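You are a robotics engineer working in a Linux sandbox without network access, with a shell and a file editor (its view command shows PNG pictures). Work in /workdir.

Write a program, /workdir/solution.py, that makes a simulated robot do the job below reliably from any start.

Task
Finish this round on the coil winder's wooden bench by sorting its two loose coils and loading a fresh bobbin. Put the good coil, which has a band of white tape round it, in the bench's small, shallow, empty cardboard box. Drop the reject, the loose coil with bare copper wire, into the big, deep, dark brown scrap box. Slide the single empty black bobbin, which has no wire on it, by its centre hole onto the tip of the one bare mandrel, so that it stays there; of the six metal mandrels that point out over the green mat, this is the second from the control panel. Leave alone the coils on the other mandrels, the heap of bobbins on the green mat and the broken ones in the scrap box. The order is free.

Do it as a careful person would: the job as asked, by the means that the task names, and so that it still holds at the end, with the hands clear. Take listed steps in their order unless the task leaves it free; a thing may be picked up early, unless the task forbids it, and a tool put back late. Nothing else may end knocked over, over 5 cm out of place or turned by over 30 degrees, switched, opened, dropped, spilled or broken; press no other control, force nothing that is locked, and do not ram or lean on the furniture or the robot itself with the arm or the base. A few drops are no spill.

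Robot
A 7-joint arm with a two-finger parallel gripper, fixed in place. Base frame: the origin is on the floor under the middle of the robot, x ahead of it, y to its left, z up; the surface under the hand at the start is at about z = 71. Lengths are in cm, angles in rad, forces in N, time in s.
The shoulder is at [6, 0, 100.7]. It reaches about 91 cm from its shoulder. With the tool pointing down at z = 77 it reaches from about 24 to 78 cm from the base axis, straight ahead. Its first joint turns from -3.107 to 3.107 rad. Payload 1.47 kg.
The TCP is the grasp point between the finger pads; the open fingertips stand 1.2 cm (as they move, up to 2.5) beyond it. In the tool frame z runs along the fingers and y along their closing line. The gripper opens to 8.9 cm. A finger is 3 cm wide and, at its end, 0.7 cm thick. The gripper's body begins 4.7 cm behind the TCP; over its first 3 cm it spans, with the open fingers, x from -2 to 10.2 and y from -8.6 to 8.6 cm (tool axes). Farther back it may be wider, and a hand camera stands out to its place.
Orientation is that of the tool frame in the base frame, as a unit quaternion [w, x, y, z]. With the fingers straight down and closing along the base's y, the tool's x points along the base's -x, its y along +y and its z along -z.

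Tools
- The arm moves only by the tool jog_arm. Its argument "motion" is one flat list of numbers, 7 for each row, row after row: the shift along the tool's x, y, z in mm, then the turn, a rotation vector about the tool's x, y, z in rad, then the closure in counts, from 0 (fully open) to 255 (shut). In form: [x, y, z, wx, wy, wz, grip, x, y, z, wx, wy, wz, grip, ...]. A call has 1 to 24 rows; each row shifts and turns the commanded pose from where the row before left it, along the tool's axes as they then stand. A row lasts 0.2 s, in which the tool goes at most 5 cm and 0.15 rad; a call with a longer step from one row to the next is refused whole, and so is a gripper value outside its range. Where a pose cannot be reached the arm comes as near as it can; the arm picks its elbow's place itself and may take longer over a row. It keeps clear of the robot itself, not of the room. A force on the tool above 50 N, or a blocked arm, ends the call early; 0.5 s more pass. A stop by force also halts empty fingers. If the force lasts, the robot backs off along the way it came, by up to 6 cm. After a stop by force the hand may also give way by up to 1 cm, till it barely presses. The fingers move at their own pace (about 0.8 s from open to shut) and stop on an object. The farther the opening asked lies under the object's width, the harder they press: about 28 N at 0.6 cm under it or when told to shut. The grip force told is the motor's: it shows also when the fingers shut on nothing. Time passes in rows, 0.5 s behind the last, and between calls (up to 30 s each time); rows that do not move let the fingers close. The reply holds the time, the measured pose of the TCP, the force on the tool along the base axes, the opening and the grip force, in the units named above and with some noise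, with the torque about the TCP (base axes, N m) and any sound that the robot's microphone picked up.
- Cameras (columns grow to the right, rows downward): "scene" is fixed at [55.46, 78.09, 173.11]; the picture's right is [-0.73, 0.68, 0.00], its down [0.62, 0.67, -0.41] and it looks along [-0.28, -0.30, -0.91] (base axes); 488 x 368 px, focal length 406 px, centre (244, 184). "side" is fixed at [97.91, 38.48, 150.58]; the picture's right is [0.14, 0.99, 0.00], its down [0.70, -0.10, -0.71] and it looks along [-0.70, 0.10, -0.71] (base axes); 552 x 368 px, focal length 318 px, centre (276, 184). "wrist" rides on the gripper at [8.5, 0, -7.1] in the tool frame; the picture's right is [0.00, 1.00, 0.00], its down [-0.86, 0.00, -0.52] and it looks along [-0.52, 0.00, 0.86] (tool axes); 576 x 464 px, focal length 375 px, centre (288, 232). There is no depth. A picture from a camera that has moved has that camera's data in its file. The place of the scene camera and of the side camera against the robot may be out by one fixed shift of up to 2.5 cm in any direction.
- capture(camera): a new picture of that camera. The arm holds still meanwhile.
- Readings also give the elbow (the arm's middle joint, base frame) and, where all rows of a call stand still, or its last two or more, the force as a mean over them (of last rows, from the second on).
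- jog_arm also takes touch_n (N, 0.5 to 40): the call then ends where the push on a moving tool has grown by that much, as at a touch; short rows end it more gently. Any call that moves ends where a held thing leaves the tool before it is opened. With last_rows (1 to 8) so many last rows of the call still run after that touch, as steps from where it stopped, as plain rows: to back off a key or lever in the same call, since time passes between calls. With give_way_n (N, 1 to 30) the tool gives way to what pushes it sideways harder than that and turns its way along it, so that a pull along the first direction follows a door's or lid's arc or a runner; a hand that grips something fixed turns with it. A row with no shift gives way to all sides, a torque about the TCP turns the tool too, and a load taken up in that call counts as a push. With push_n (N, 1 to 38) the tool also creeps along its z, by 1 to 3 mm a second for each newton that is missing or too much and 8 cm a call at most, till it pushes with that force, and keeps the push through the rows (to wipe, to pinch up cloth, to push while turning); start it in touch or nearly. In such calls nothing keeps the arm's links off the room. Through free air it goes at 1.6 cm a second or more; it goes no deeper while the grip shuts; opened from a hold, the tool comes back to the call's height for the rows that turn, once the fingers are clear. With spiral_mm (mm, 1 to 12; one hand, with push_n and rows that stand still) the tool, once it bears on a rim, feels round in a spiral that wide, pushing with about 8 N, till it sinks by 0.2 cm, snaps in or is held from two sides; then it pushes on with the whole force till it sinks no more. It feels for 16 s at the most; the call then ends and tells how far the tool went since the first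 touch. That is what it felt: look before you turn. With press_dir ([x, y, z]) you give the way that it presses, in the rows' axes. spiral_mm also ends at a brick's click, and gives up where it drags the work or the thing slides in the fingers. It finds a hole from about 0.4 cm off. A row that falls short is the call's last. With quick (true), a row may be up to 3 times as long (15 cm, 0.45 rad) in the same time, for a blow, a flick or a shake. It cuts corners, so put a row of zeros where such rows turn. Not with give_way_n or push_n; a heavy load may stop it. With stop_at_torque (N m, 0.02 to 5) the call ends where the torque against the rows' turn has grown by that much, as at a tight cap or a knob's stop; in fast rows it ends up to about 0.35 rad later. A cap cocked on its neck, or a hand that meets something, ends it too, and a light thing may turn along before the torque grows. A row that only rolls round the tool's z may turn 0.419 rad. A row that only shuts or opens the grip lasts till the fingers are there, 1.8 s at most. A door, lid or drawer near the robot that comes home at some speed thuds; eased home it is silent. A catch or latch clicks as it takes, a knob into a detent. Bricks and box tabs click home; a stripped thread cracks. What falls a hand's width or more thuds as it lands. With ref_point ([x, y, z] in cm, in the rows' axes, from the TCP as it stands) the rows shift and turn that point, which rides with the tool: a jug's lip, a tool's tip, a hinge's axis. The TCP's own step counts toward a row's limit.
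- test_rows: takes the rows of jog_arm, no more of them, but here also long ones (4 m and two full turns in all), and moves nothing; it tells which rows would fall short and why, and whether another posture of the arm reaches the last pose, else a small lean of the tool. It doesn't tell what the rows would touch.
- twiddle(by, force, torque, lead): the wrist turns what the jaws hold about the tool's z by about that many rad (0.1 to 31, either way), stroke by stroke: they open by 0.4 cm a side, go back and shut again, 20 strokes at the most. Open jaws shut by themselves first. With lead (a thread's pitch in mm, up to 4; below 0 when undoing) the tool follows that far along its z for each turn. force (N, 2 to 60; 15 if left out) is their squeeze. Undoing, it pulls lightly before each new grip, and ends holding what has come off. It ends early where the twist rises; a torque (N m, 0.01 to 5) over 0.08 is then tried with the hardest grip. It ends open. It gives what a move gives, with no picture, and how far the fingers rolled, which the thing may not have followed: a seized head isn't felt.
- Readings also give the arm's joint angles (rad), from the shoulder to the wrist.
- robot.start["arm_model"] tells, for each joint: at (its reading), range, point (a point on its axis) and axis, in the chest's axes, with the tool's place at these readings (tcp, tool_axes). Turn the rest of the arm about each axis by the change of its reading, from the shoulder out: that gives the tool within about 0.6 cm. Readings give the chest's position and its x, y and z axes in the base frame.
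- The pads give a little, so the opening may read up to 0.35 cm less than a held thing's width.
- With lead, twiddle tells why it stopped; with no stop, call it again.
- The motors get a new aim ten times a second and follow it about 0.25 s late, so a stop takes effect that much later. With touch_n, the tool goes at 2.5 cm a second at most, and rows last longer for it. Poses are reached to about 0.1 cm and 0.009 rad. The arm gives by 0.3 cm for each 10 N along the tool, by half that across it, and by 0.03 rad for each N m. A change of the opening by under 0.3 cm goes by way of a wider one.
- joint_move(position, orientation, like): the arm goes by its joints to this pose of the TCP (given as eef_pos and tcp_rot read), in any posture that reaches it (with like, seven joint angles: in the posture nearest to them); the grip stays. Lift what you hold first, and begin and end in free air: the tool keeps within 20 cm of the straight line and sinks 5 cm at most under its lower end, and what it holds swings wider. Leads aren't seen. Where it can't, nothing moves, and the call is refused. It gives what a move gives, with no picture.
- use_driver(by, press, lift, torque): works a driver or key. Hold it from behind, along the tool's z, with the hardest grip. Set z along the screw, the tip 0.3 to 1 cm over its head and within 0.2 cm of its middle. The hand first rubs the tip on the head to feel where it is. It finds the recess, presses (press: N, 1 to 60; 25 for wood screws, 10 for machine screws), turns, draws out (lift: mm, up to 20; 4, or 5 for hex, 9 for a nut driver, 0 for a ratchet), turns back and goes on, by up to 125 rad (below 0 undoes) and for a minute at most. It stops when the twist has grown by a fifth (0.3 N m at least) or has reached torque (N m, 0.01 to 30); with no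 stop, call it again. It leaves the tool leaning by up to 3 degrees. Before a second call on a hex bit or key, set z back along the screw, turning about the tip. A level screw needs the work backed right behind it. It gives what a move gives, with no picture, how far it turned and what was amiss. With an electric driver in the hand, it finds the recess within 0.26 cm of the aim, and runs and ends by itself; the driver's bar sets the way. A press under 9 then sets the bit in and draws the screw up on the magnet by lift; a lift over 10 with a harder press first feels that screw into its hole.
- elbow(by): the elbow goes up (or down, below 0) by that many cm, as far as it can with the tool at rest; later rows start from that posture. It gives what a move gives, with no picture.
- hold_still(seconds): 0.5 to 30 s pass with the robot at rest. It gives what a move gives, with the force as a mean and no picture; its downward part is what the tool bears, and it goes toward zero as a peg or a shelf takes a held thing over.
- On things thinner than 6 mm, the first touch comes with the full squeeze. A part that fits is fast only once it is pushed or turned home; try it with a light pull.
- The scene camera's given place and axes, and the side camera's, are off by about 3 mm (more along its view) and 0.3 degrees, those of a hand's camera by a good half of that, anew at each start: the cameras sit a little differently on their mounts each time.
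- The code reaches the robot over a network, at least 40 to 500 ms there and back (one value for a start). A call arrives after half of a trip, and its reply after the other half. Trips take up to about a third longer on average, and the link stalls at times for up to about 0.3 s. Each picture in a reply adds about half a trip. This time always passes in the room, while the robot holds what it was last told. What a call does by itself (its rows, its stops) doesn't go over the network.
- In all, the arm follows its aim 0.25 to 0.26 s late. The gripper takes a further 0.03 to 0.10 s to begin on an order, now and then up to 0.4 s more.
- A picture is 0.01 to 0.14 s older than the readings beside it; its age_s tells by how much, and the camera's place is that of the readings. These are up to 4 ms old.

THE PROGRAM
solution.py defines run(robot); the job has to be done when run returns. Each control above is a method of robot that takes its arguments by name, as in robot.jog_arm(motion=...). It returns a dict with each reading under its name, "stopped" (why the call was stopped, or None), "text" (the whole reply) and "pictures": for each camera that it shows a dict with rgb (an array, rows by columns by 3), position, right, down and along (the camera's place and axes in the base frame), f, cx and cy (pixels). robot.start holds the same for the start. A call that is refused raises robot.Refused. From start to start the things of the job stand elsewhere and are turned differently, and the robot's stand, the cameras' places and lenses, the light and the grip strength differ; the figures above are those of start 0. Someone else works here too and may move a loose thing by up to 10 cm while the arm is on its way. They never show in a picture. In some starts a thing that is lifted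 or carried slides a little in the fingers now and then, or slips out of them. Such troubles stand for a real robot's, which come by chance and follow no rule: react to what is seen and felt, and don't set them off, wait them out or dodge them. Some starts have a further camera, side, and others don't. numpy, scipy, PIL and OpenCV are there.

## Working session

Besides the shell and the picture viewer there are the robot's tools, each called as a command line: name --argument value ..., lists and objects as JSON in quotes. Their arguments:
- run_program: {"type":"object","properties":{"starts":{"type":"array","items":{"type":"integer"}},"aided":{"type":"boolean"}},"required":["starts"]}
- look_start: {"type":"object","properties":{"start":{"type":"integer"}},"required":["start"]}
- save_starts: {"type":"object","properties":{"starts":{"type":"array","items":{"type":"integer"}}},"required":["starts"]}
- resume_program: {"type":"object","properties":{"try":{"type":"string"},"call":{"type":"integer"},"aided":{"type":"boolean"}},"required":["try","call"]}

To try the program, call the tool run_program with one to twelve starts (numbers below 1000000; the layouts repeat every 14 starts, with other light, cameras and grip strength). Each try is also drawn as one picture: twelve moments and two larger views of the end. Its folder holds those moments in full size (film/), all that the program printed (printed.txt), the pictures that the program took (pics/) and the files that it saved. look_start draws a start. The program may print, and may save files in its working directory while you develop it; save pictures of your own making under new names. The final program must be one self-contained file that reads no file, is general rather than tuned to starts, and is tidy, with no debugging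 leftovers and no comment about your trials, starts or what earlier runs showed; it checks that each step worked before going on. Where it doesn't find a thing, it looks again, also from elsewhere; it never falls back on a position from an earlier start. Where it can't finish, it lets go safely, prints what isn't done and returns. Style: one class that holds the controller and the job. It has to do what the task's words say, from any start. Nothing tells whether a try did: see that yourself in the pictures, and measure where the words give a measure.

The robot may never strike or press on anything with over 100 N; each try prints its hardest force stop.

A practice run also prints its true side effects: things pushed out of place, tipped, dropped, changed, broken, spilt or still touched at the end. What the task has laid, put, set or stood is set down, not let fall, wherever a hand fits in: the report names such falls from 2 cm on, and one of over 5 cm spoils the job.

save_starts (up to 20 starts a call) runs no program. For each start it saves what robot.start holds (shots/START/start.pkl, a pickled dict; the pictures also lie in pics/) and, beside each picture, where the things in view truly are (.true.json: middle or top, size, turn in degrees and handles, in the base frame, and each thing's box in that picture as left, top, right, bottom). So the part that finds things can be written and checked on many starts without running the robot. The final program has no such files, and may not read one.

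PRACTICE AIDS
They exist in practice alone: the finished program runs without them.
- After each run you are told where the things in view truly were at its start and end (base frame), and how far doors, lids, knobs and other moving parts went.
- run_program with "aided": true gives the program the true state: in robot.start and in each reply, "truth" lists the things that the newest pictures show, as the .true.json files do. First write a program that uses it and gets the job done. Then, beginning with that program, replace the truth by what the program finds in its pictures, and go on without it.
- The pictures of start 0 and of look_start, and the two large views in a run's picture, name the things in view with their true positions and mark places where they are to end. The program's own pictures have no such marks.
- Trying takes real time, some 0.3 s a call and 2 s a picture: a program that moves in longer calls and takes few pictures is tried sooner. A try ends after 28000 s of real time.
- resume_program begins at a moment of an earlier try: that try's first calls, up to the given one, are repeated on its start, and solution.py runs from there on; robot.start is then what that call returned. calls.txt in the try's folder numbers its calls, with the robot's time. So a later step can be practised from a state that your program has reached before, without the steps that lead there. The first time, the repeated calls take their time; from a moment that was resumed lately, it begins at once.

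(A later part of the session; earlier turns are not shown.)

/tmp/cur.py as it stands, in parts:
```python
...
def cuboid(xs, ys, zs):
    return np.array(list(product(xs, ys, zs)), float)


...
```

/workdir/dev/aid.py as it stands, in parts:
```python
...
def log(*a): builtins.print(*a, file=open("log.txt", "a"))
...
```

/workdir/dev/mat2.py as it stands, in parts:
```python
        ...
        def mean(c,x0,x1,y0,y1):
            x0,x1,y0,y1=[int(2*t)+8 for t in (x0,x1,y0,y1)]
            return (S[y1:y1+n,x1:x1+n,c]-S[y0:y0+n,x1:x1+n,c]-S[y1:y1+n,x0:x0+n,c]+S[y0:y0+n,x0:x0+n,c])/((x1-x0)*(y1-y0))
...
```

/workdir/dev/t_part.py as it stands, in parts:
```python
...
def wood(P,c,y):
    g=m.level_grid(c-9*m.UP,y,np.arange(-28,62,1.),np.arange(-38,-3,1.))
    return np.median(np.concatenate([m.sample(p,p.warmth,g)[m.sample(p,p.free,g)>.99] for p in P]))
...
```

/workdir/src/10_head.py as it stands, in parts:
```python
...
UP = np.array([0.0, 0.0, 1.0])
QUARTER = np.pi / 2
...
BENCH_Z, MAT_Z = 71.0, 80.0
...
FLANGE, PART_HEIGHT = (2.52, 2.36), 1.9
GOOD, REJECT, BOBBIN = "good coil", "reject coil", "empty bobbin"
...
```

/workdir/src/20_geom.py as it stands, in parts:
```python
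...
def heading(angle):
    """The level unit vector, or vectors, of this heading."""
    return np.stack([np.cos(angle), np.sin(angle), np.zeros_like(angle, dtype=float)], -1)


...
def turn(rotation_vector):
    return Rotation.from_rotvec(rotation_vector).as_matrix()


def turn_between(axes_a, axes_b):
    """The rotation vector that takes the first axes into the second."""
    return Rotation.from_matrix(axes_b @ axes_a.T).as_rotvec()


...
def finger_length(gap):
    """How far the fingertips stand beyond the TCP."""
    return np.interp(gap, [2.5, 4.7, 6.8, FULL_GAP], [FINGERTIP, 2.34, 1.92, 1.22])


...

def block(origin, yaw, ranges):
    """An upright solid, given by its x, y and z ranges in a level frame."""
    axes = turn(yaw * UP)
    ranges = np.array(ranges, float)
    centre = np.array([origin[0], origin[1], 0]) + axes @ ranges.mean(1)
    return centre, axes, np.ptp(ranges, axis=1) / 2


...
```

```bash
cd /workdir && cat > src/40_vision.py <<'EOF'
# ---------------------------------------------------------------- pictures

def project(picture, points):
    """The column and the row of each point."""
    offset = points - picture.position
    across = np.stack([offset @ picture.right, offset @ picture.down], -1)
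    return across * picture.f / np.maximum(offset @ picture.along, 0.5)[..., None] + [picture.cx - 0.5, picture.cy - 0.5]


def sample(picture, image, grid):
    """The image's values at a grid of points, and 0 outside it."""
    return cv2.remap(image, project(picture, grid).astype(np.float32), None, cv2.INTER_LINEAR)


def painted(picture, faces):
    """A map of labels, with the outline of each face (label, points) painted over those before it."""
    labels = np.zeros(picture.free.shape, np.uint8)
    for label, points in faces:
        cv2.fillConvexPoly(labels, cv2.convexHull(np.int32(16 * project(picture, points))), label, shift=4)
    return labels


def placed(faces, pose):
    return [(label, pose[0] + points @ pose[1].T) for label, points in faces]


def finger_faces(gap):
    """Outlines in the tool frame that cover the fingers, their links and a part between them."""
    tip, pad = finger_length(gap), gap / 2
    finger = np.vstack([cuboid((-1.65, 1.65), (pad - 0.15, pad + 0.8), [tip + 0.15]),
                        cuboid((-1.65, 1.65), (pad - 0.15, pad + 1.5), (tip - 1.5, tip - 5.2))])
    link = np.vstack([cuboid((-1.9, 1.9), (pad + 0.1, pad + 1.9), (tip - 3.6, tip - 5.2)),
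                      cuboid((-1.9, 1.9), (pad, 5.6 + 0.36 * gap), [-5])])
    held = [(1, cuboid((-1.7, 1.7), (-pad, pad), (0.3, 3)))] if gap < 3.2 else []
    return held + [(1, piece * [1, side, 1]) for piece in (finger, link) for side in (1, -1)]


def prepared(shown, pose=None, gap=None):
    """A camera's picture with its log brightness, two tints that shade does not change, and a mask of
    what the fingers leave free."""
    picture = SimpleNamespace(**shown)
    red, green, blue = cv2.split(np.log(cv2.GaussianBlur(np.float32(picture.rgb), (0, 0), 0.7) + 3))
    picture.light, picture.warmth, picture.greenness = green, red - blue, green - red
    picture.free = np.ones_like(green)
    if pose is not None:
        picture.free -= painted(picture, placed(finger_faces(gap), pose))
    return picture


def window(picture, images, zoom, points=None):
    """The picture, cut to the points' extent and resized, with these images as its channels."""
    low, high = np.zeros(2), np.array(picture.free.shape[::-1])
    if points is not None:
        pixels = project(picture, points)
        low, high = np.clip(pixels.min(0), low, high - 8), np.clip(pixels.max(0), low, high)
    (left, top), (right, bottom) = np.int32(low), np.int32(np.maximum(high, low + 8))
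    view = SimpleNamespace(**vars(picture))
    view.f, view.cx, view.cy = zoom * picture.f, zoom * (picture.cx - left), zoom * (picture.cy - top)
    view.free, *view.channels = (cv2.resize(image[top:bottom, left:right], None, fx=zoom, fy=zoom)
                                 for image in [picture.free, *images])
    return view


def ramp(values, low, high):
    return np.clip((values - low) / (high - low), 0, 1)


def best_fit(score, guesses, steps):
    """The numbers with the highest score, climbed to from the best of the guesses, and that score."""
    best = np.array(max(guesses, key=score), float)
    for scale in (1, 0.4):
        simplex = best + scale * np.vstack([np.zeros(len(best)), np.diag(steps)])
        fit = minimize(lambda numbers: -score(numbers), best, method="Nelder-Mead",
                       options=dict(initial_simplex=simplex, xatol=0.05 * min(steps), fatol=np.inf))
        best = fit.x
    return best, -fit.fun


# ---------------------------------------------------------------- the mat

def mat_pattern(step):
    """A grid round the mat's front corner, and the greenness and light of wood, tape strips and mat on it."""
    xs, ys = np.arange(-4, 34, step) + step / 2, np.arange(-4, 7, step) + step / 2
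    regions = ((xs > 0) & (ys[:, None] > 0)) * np.where((2.7 < xs) & (xs < 28.1), 1, 2)
    return xs, ys, np.float32([(-0.2, 0), (0.2, 0.3), (0.6, 0)])[regions]


def mat_image(picture):
    light = cv2.blur(picture.light, (5, 5))
    return np.dstack([np.clip(picture.greenness, -0.2, 0.6), 0.5 * np.clip(light - np.median(light), -0.2, 0.8)])


def fit_mat(pictures, corner, yaw):
    """The mat's corner and yaw, refined from a guess, and the correlation of its pattern with the pictures."""
    xs, ys, pattern = mat_pattern(0.2)
    images = [np.dstack([mat_image(picture), picture.free]) for picture in pictures]

    def match(numbers):
        grid = level_grid(np.r_[numbers[:2], MAT_Z], numbers[2] / 20, xs, ys)
        seen = np.array([sample(picture, image, grid) for picture, image in zip(pictures, images)])
        free = seen[..., 2] > 0.99
        if free.sum() < 0.4 * free[0].size:
            return 0
        found, wanted = (values - values.mean(0) for values in (seen[free][:, :2], pattern[free.nonzero()[1:]]))
        return np.sum(found * wanted) / (np.linalg.norm(found) * np.linalg.norm(wanted) + 1e-6)

    guesses = [np.r_[corner[:2] + shift, 20 * yaw] for shift in product(np.linspace(-3, 3, 5), repeat=2)]
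    numbers, quality = best_fit(match, guesses, (0.6, 0.6, 0.4))
    return np.r_[numbers[:2], MAT_Z], numbers[2] / 20, quality


def find_mat(picture):
    """The same with no guess: the pattern is searched for all round the robot."""
    xs, ys, pattern = mat_pattern(0.5)
    image, found = mat_image(picture), []
    for yaw in np.radians(np.arange(0, 360, 3)):
        grid = level_grid(MAT_Z * UP, yaw, np.arange(-70, 90, 0.5), np.arange(25, 100, 0.5))
        matches = cv2.matchTemplate(sample(picture, image, grid), pattern, cv2.TM_CCOEFF_NORMED)
        _, match, _, (column, row) = cv2.minMaxLoc(matches)
        found.append((match, yaw, grid[row, column] - xs[0] * heading(yaw) - ys[0] * heading(yaw + QUARTER)))
    _, yaw, corner = max(found, key=lambda option: option[0])
    return fit_mat([picture], corner, yaw)


# ---------------------------------------------------------------- the boxes

def box_outline(shape, centre, yaw):
    """The corners of a box's rim, foot and hanging flaps."""
    (ix, iy), (ox, oy) = np.divide(shape.inner, 2), np.divide(shape.outer, 2)
    flap = shape.rim - min(ix, iy)
    corners = [(ix + 0.6, iy, shape.rim), (ix, iy + 0.6, shape.rim), (ix + 0.3, iy + 0.3, BENCH_Z),
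               (ox, iy, flap), (ix, oy, flap)]
    corners = np.vstack([np.multiply(corners, (x, y, 1)) for x, y in product((1, -1), repeat=2)])
    return [centre[0], centre[1], 0] + corners @ turn(yaw * UP).T


def fit_box(pictures, wood, shape, guesses, others=()):
    """The box whose outline holds the most cardboard, which has a warmer tint than the wood.  Its
    quality is the share of cardboard just inside the outline less that just outside."""
    views = []
    for picture in pictures:
        hidden = painted(picture, [(1, box_outline(box, box.centre, box.yaw)) for box in others])
        free = picture.free * (1 - hidden)
        views.append(window(picture, [(ramp(picture.warmth - wood, 0.02, 0.12) - 0.5) * free, free], 0.5))

    def outlines(numbers):
        faces = [(1, box_outline(shape, numbers, numbers[2] / 10))]
        return [(view, painted(view, faces)) for view in views]

    def score(numbers):
        return sum(np.sum(view.channels[0] * inside) for view, inside in outlines(numbers))

    numbers, _ = best_fit(score, [(centre[0], centre[1], 10 * yaw) for centre, yaw in guesses], (1, 1, 1))
    sums, band = np.zeros((2, 2)), np.ones((9, 9))
    for view, inside in outlines(numbers):
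        sides = inside - cv2.erode(inside, band), cv2.dilate(inside, band) - inside
        sums += [[np.sum(channel * side) for channel in view.channels] for side in sides]
    inner, outer = sums[:, 0] / (sums[:, 1] + 50)
    box = SimpleNamespace(**vars(shape))
    box.centre, box.yaw, box.quality = np.r_[numbers[:2], shape.rim], numbers[2] / 10, inner - outer
    return box


def find_box(pictures, wood, shape, places, others=()):
    """The same, searched for at a grid of places and in any yaw."""
    near = fit_box(pictures, wood, shape, [(place, 0) for place in places.reshape(-1, 3)], others).centre
    fits = [fit_box(pictures, wood, shape, [(near, yaw)], others) for yaw in np.arange(4) * np.pi / 4]
    return max(fits, key=lambda box: box.quality)


# ---------------------------------------------------------------- coils and bobbins

def coldness(picture, wood):
    """Where the picture shows plastic or tape, whose tint is colder than the wood's."""
    return ramp(wood - picture.warmth, 0.08, 0.28)


def copper(picture, wood):
    return ramp(picture.warmth - wood, 0.35, 0.7)


def without_mat(picture, wood):
    """The picture with the mat and its tape strips made to look like plain wood."""
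    green, plain = picture.greenness > 0.6, SimpleNamespace(**vars(picture))
    if green.any():
        level = np.median(picture.light[green])
        plain.warmth = np.where(green | (picture.light > level - 0.2), np.float32(wood), picture.warmth)
        plain.light = np.where(green, level, np.minimum(picture.light, level))
    return plain


def spots(picture, image, grid, usable=1):
    """The points of a level grid at which a part-sized patch of the image stands by itself."""
    step = np.linalg.norm(grid[0, 1] - grid[0, 0])
    distance = np.hypot(*np.mgrid[-3.2:3.3:step, -3.2:3.3:step])
    middle, ring = (np.float32(mask) / mask.sum() for mask in (distance < 1.05, np.abs(distance - 2.7) < 0.4))
    free = np.float32(sample(picture, picture.free, grid) * usable)
    marked, room = sample(picture, image, grid) * free, cv2.filter2D(free, -1, ring)
    score = cv2.filter2D(marked, -1, middle) - 1.5 * cv2.filter2D(marked, -1, ring) / (room + 0.02)
    score = cv2.GaussianBlur(np.where(room > 0.45, score, 0), (0, 0), 0.4 / step)
    peaks = (score > 0.45) & (score == cv2.dilate(score, np.uint8(distance < 2.2)))
    return list(grid[peaks][np.argsort(-score[peaks])])


def rounded(size, radius, levels):
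    """The outline of a rectangle with round corners, at each of the levels."""
    corner = np.divide(size, 2) - radius + radius * heading(np.linspace(0, QUARTER, 5))[:, :2]
    return np.array([(*point * side, z) for point in corner for side in product((1, -1), repeat=2) for z in levels])


# With z along the hole: the far flange, the core, the near flange, the pale strip on that, the hole.
PART_FACES = [(1, rounded(FLANGE, 0.8, (-0.95, -0.87))), (2, rounded((1.4, 1.4), 0.4, (-0.87, 0.87))),
              (3, rounded(FLANGE, 0.8, (0.87, 0.95))), (4, cuboid((-1.2, 1.2), (-0.53, 0.53), [0.95])),
              (5, cuboid((-0.4, 0.4), (-0.4, 0.4), [0.95]))]


def part_labels(view, pose):
    """The faces of a coil or bobbin in this pose, as the view would show them."""
    height = (view.position - pose[0]) @ pose[1][:, 2]
    faces = [(label, points * [1, 1, np.sign(height)]) for label, points in PART_FACES]
    return painted(view, placed(faces if abs(height) > PART_HEIGHT / 2 else [faces[0], faces[2], faces[1]], pose))


def part_pose(numbers, floor, lying):
    """The pose of a part that stands on an end, or lies with its hole along the yaw."""
    x, y, yaw = numbers
    if lying:
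        return np.array([x, y, floor + FLANGE[1] / 2]), np.column_stack([heading(yaw + QUARTER), UP, heading(yaw)])
    return np.array([x, y, floor + PART_HEIGHT / 2]), turn(yaw * UP)


def fit_part(picture, wood, near, floor):
    """The coil or bobbin near this point, or None.  Its pose is the one that explains the most of the
    picture when each face has a colour of its own; `looks` tells how like each kind its core is."""
    wire = copper(picture, wood)
    zoom = np.clip(30 * np.linalg.norm(near - picture.position) / picture.f, 1, 3)
    view = window(picture, [coldness(picture, wood) + wire, wire, 0.5 * picture.light], zoom,
                  near + cuboid(*[(-1.7, 1.7)] * 3))
    free = view.free > 0.5
    values = np.array([channel[free] - channel[free].mean() for channel in view.channels], float)

    def fit(lying):
        def explained(trial):
            faces = part_labels(view, part_pose(trial, floor, lying))[free]
            return sum(np.sum(np.bincount(faces, row) ** 2 / (np.bincount(faces) + 1e-3)) for row in values)

        best = near
        for _ in range(2):
            best, score = best_fit(explained, [(*best[:2], yaw) for yaw in np.arange(12) * np.pi / 12], (0.3, 0.3, 0.2))
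        return score / np.sum(values ** 2), best, lying

    quality, numbers, lying = max(fit(False), fit(True), key=lambda option: option[0])
    centre, axes = part_pose(numbers, floor, lying)
    labels, (marked, wire, light) = part_labels(view, (centre, axes)), view.channels
    if quality < 0.45 or marked[labels > 0].mean() < 0.5:
        return None
    core, looks = cv2.erode(np.uint8(labels == 2), np.ones((3, 3))) > 0, None
    if core.any():
        bare = wire[core].mean()
        pale = ramp(np.percentile(light[core], 60) - np.median(light[labels == 0]), -0.85, -0.35)
        looks = {REJECT: bare, GOOD: (1 - bare) * pale, BOBBIN: (1 - bare) * (1 - pale)}
    return SimpleNamespace(centre=centre, axis=axes[:, 2], yaw=numbers[2], lying=lying, floor=floor, looks=looks, quality=quality)


# ---------------------------------------------------------------- the mandrel and the bobbin at it

def strokes(*chains):
    """The chains of points and their mirror images in y, cut into pieces of 2 mm at most."""
    pieces = []
    for chain in chains:
        for start, end in zip(chain, chain[1:]):
            points = np.linspace(start, end, int(np.linalg.norm(np.subtract(end, start)) / 0.2) + 2)
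            pieces += zip(points, points[1:])
    return np.vstack([pieces, np.multiply(pieces, (1, -1, 1))])


def slopes(picture, points):
    """A window round the points, whose channels are the colour's slopes to the right and downward."""
    view = window(picture, [np.float32(picture.rgb)], 3, points)
    colour = cv2.GaussianBlur(view.channels[0], (0, 0), 2.4)
    view.channels = [cv2.Sobel(colour, -1, *way) / (colour.mean() + 10) for way in ((1, 0), (0, 1))]
    return view


def sharpness(view, outlines):
    """How strongly the colour changes across the pieces of each outline."""
    ends = project(view, outlines).astype(np.float32)
    along = ends[..., 1, :] - ends[..., 0, :]
    along /= np.linalg.norm(along, axis=-1, keepdims=True) + 1e-6
    rightward, downward = (cv2.remap(channel, ends.mean(-2), None, cv2.INTER_LINEAR) for channel in view.channels)
    return np.sqrt(np.linalg.norm(rightward * along[..., 1:] - downward * along[..., :1], axis=-1)).mean(1)


def fit_edges(views, outline_at, ranges):
    """The numbers, searched on the grid of these ranges and then refined, whose outline is the sharpest;
    and its contrast, which is its sharpness over the grid's mean."""
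    def scores(trials):
        outlines = np.array([outline_at(trial) for trial in trials])
        return np.mean([sharpness(view, outlines) for view in views], axis=0)

    grid, steps = np.array(list(product(*ranges))), [values[1] - values[0] for values in ranges]
    coarse = scores(grid)
    fits = [best_fit(lambda trial: scores([trial])[0], [grid[index]], steps) for index in np.argsort(-coarse)[:4]]
    numbers, best = max(fits, key=lambda fit: fit[1])
    return numbers, best / (coarse.mean() + 1e-6)


def fit_mandrel(pictures, near, level):
    """The middle of the mandrel's tip, and the fit's contrast.  The axes `level` have x up and z into it."""
    plate = [(1.35, 1.41, 1.82), (2.45, 1.41, 1.82), (2.45, 1.41, 4)]
    holder = [(1.05, 1.26, 1.88), (-1.14, 1.26, 1.88), (-1.14, 0.7, 1.88)]
    chamfer = [(0.42, 0, 0.4), (0.42, 0.41, 0.4), (0.275, 0.265, 0), (0.275, 0, 0)]
    face = [(0.275, 0.265, 0), (-0.265, 0.265, 0), (-0.265, 0, 0)]
    outline = near + strokes(plate, holder, chamfer, chamfer, face) @ level.T
    views = [slopes(picture, near + cuboid((-3, 4.5), (-3.5, 3.5), (-2, 6)) @ level.T) for picture in pictures]
    shift, contrast = fit_edges(views, lambda trial: outline + trial, [np.linspace(-1.05, 1.05, 15)] * 3)
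    return near + shift, contrast


def bobbin_outline(upright):
    """The edges of a bobbin seen from above its near end, with x up and z into it; its strip upright or across."""
    x, y = (1.23, 1.14) if upright else (1.12, 1.2)
    rim = np.vstack([(x, 0, 0), [x - 0.8, y - 0.8, 0] + 0.8 * heading(np.linspace(0, QUARTER, 7)), (0, y, 0)])
    strip = [[(-1.1, 0.53), (1.1, 0.53)]] if upright else [[(edge, 0), (edge, 1.1)] for edge in (-0.53, 0.53)]
    hole = [(0.42, 0), (0.42, 0.41), (-0.385, 0.41), (-0.385, 0)]
    near_end = [[(*point[:2], -0.95) for point in chain] for chain in (rim * [-1, 1, 1], rim[-3:], *strip, hole, hole)]
    return strokes(*near_end, rim[:-2] + [0, 0, 0.9], [(0.58, 0, 0.87), (0.58, 0.58, 0.87), (0.58, 0.58, 0)])


def fit_bobbin(picture, near, axes):
    """A bobbin whose hole runs about along these axes' z: its centre, its pitch about their y, the contrast."""
    view = slopes(picture, near + cuboid((-3, 3), (-2.2, 2.2), (-2.5, 2.5)) @ axes.T)
    sight = (near - picture.position) / np.linalg.norm(near - picture.position)
    ways = np.array([np.cross(axes[:, 1], sight), axes[:, 1], sight])
    ranges = np.linspace(-1.12, 1.12, 29), np.linspace(-0.3, 0.3, 7), (-0.5, 0, 0.5), (-0.15, 0, 0.15)

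    def fit(outline):
        return fit_edges([view], lambda trial: near + trial[:3] @ ways + outline @ (axes @ pitched(trial[3])).T, ranges)

    numbers, contrast = max(fit(bobbin_outline(True)), fit(bobbin_outline(False)), key=lambda option: option[1])
    return near + numbers[:3] @ ways, numbers[3], contrast


EOF
python3 - <<'EOF'
s=open('src/20_geom.py').read()
s=s.replace('''def turn_between(''','''def pitched(angle):
    return turn([0, angle, 0])


def turn_between(''')
s=s.replace('''def block(origin''','''def cuboid(xs, ys, zs):
    return np.array(list(product(xs, ys, zs)), float)


def level_grid(origin, yaw, xs, ys):
    return origin + xs[None, :, None] * heading(yaw) + ys[:, None, None] * heading(yaw + QUARTER)


def block(origin''')
s=s.rstrip('\n')+'\n\n\n'
open('src/20_geom.py','w').write(s)
EOF
tail -c 200 src/10_head.py | cat -A | tail -3
```

```text
MARGIN = 2.5$
$
$
```

```bash
cd /workdir && grep -n "spiral" dev/e*.py | cut -c1-260; grep -h -i -B1 -A2 "spiral\|first touch" runs/00[5-9]*/printed.txt runs/00[5-9]*/log.txt 2>/dev/null | cut -c1-420 | head -20; cat lg.sh
```

```text
dev/e4.py:20:    o=robot.jog_arm(motion=[0,0,0,0,0,0,255]*5,push_n=12,spiral_mm=4); print(o['text']); s.upd(o); s.cp=s.p.copy()
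joints allow a turn about the tool's z of: [6.109, -1.222]
the tool went since the first touch: [0.0, 0.61, 0.31]
chest position: [-0.02, -0.02, 100.7]
chest axes: [[1.0, 0.0, 0.0], [0.0, 1.0, 0.0], [0.0, 0.0, 1.0]]
#!/bin/sh
# notable lines of the logs
for d in "$@"; do echo "# $d"; grep -v 'to look 0\|^==\|as was asked\|^ *File\|^ *[~^]\|^ *self\|^ *return\|^ *raise\|^ *s\.\|^ *plan =\|^ *super\|stop.*force on the tool changed\|^t=\|^done\|to the .* 0 \[\|into the .* 0 \[' $d/log.txt | sed 's/  */ /g; s/.name.: .empty bobbin., //; s/.size.: [^]]*], //; s/, .foot.*//' | cut -c1-${W:-150}; done
```

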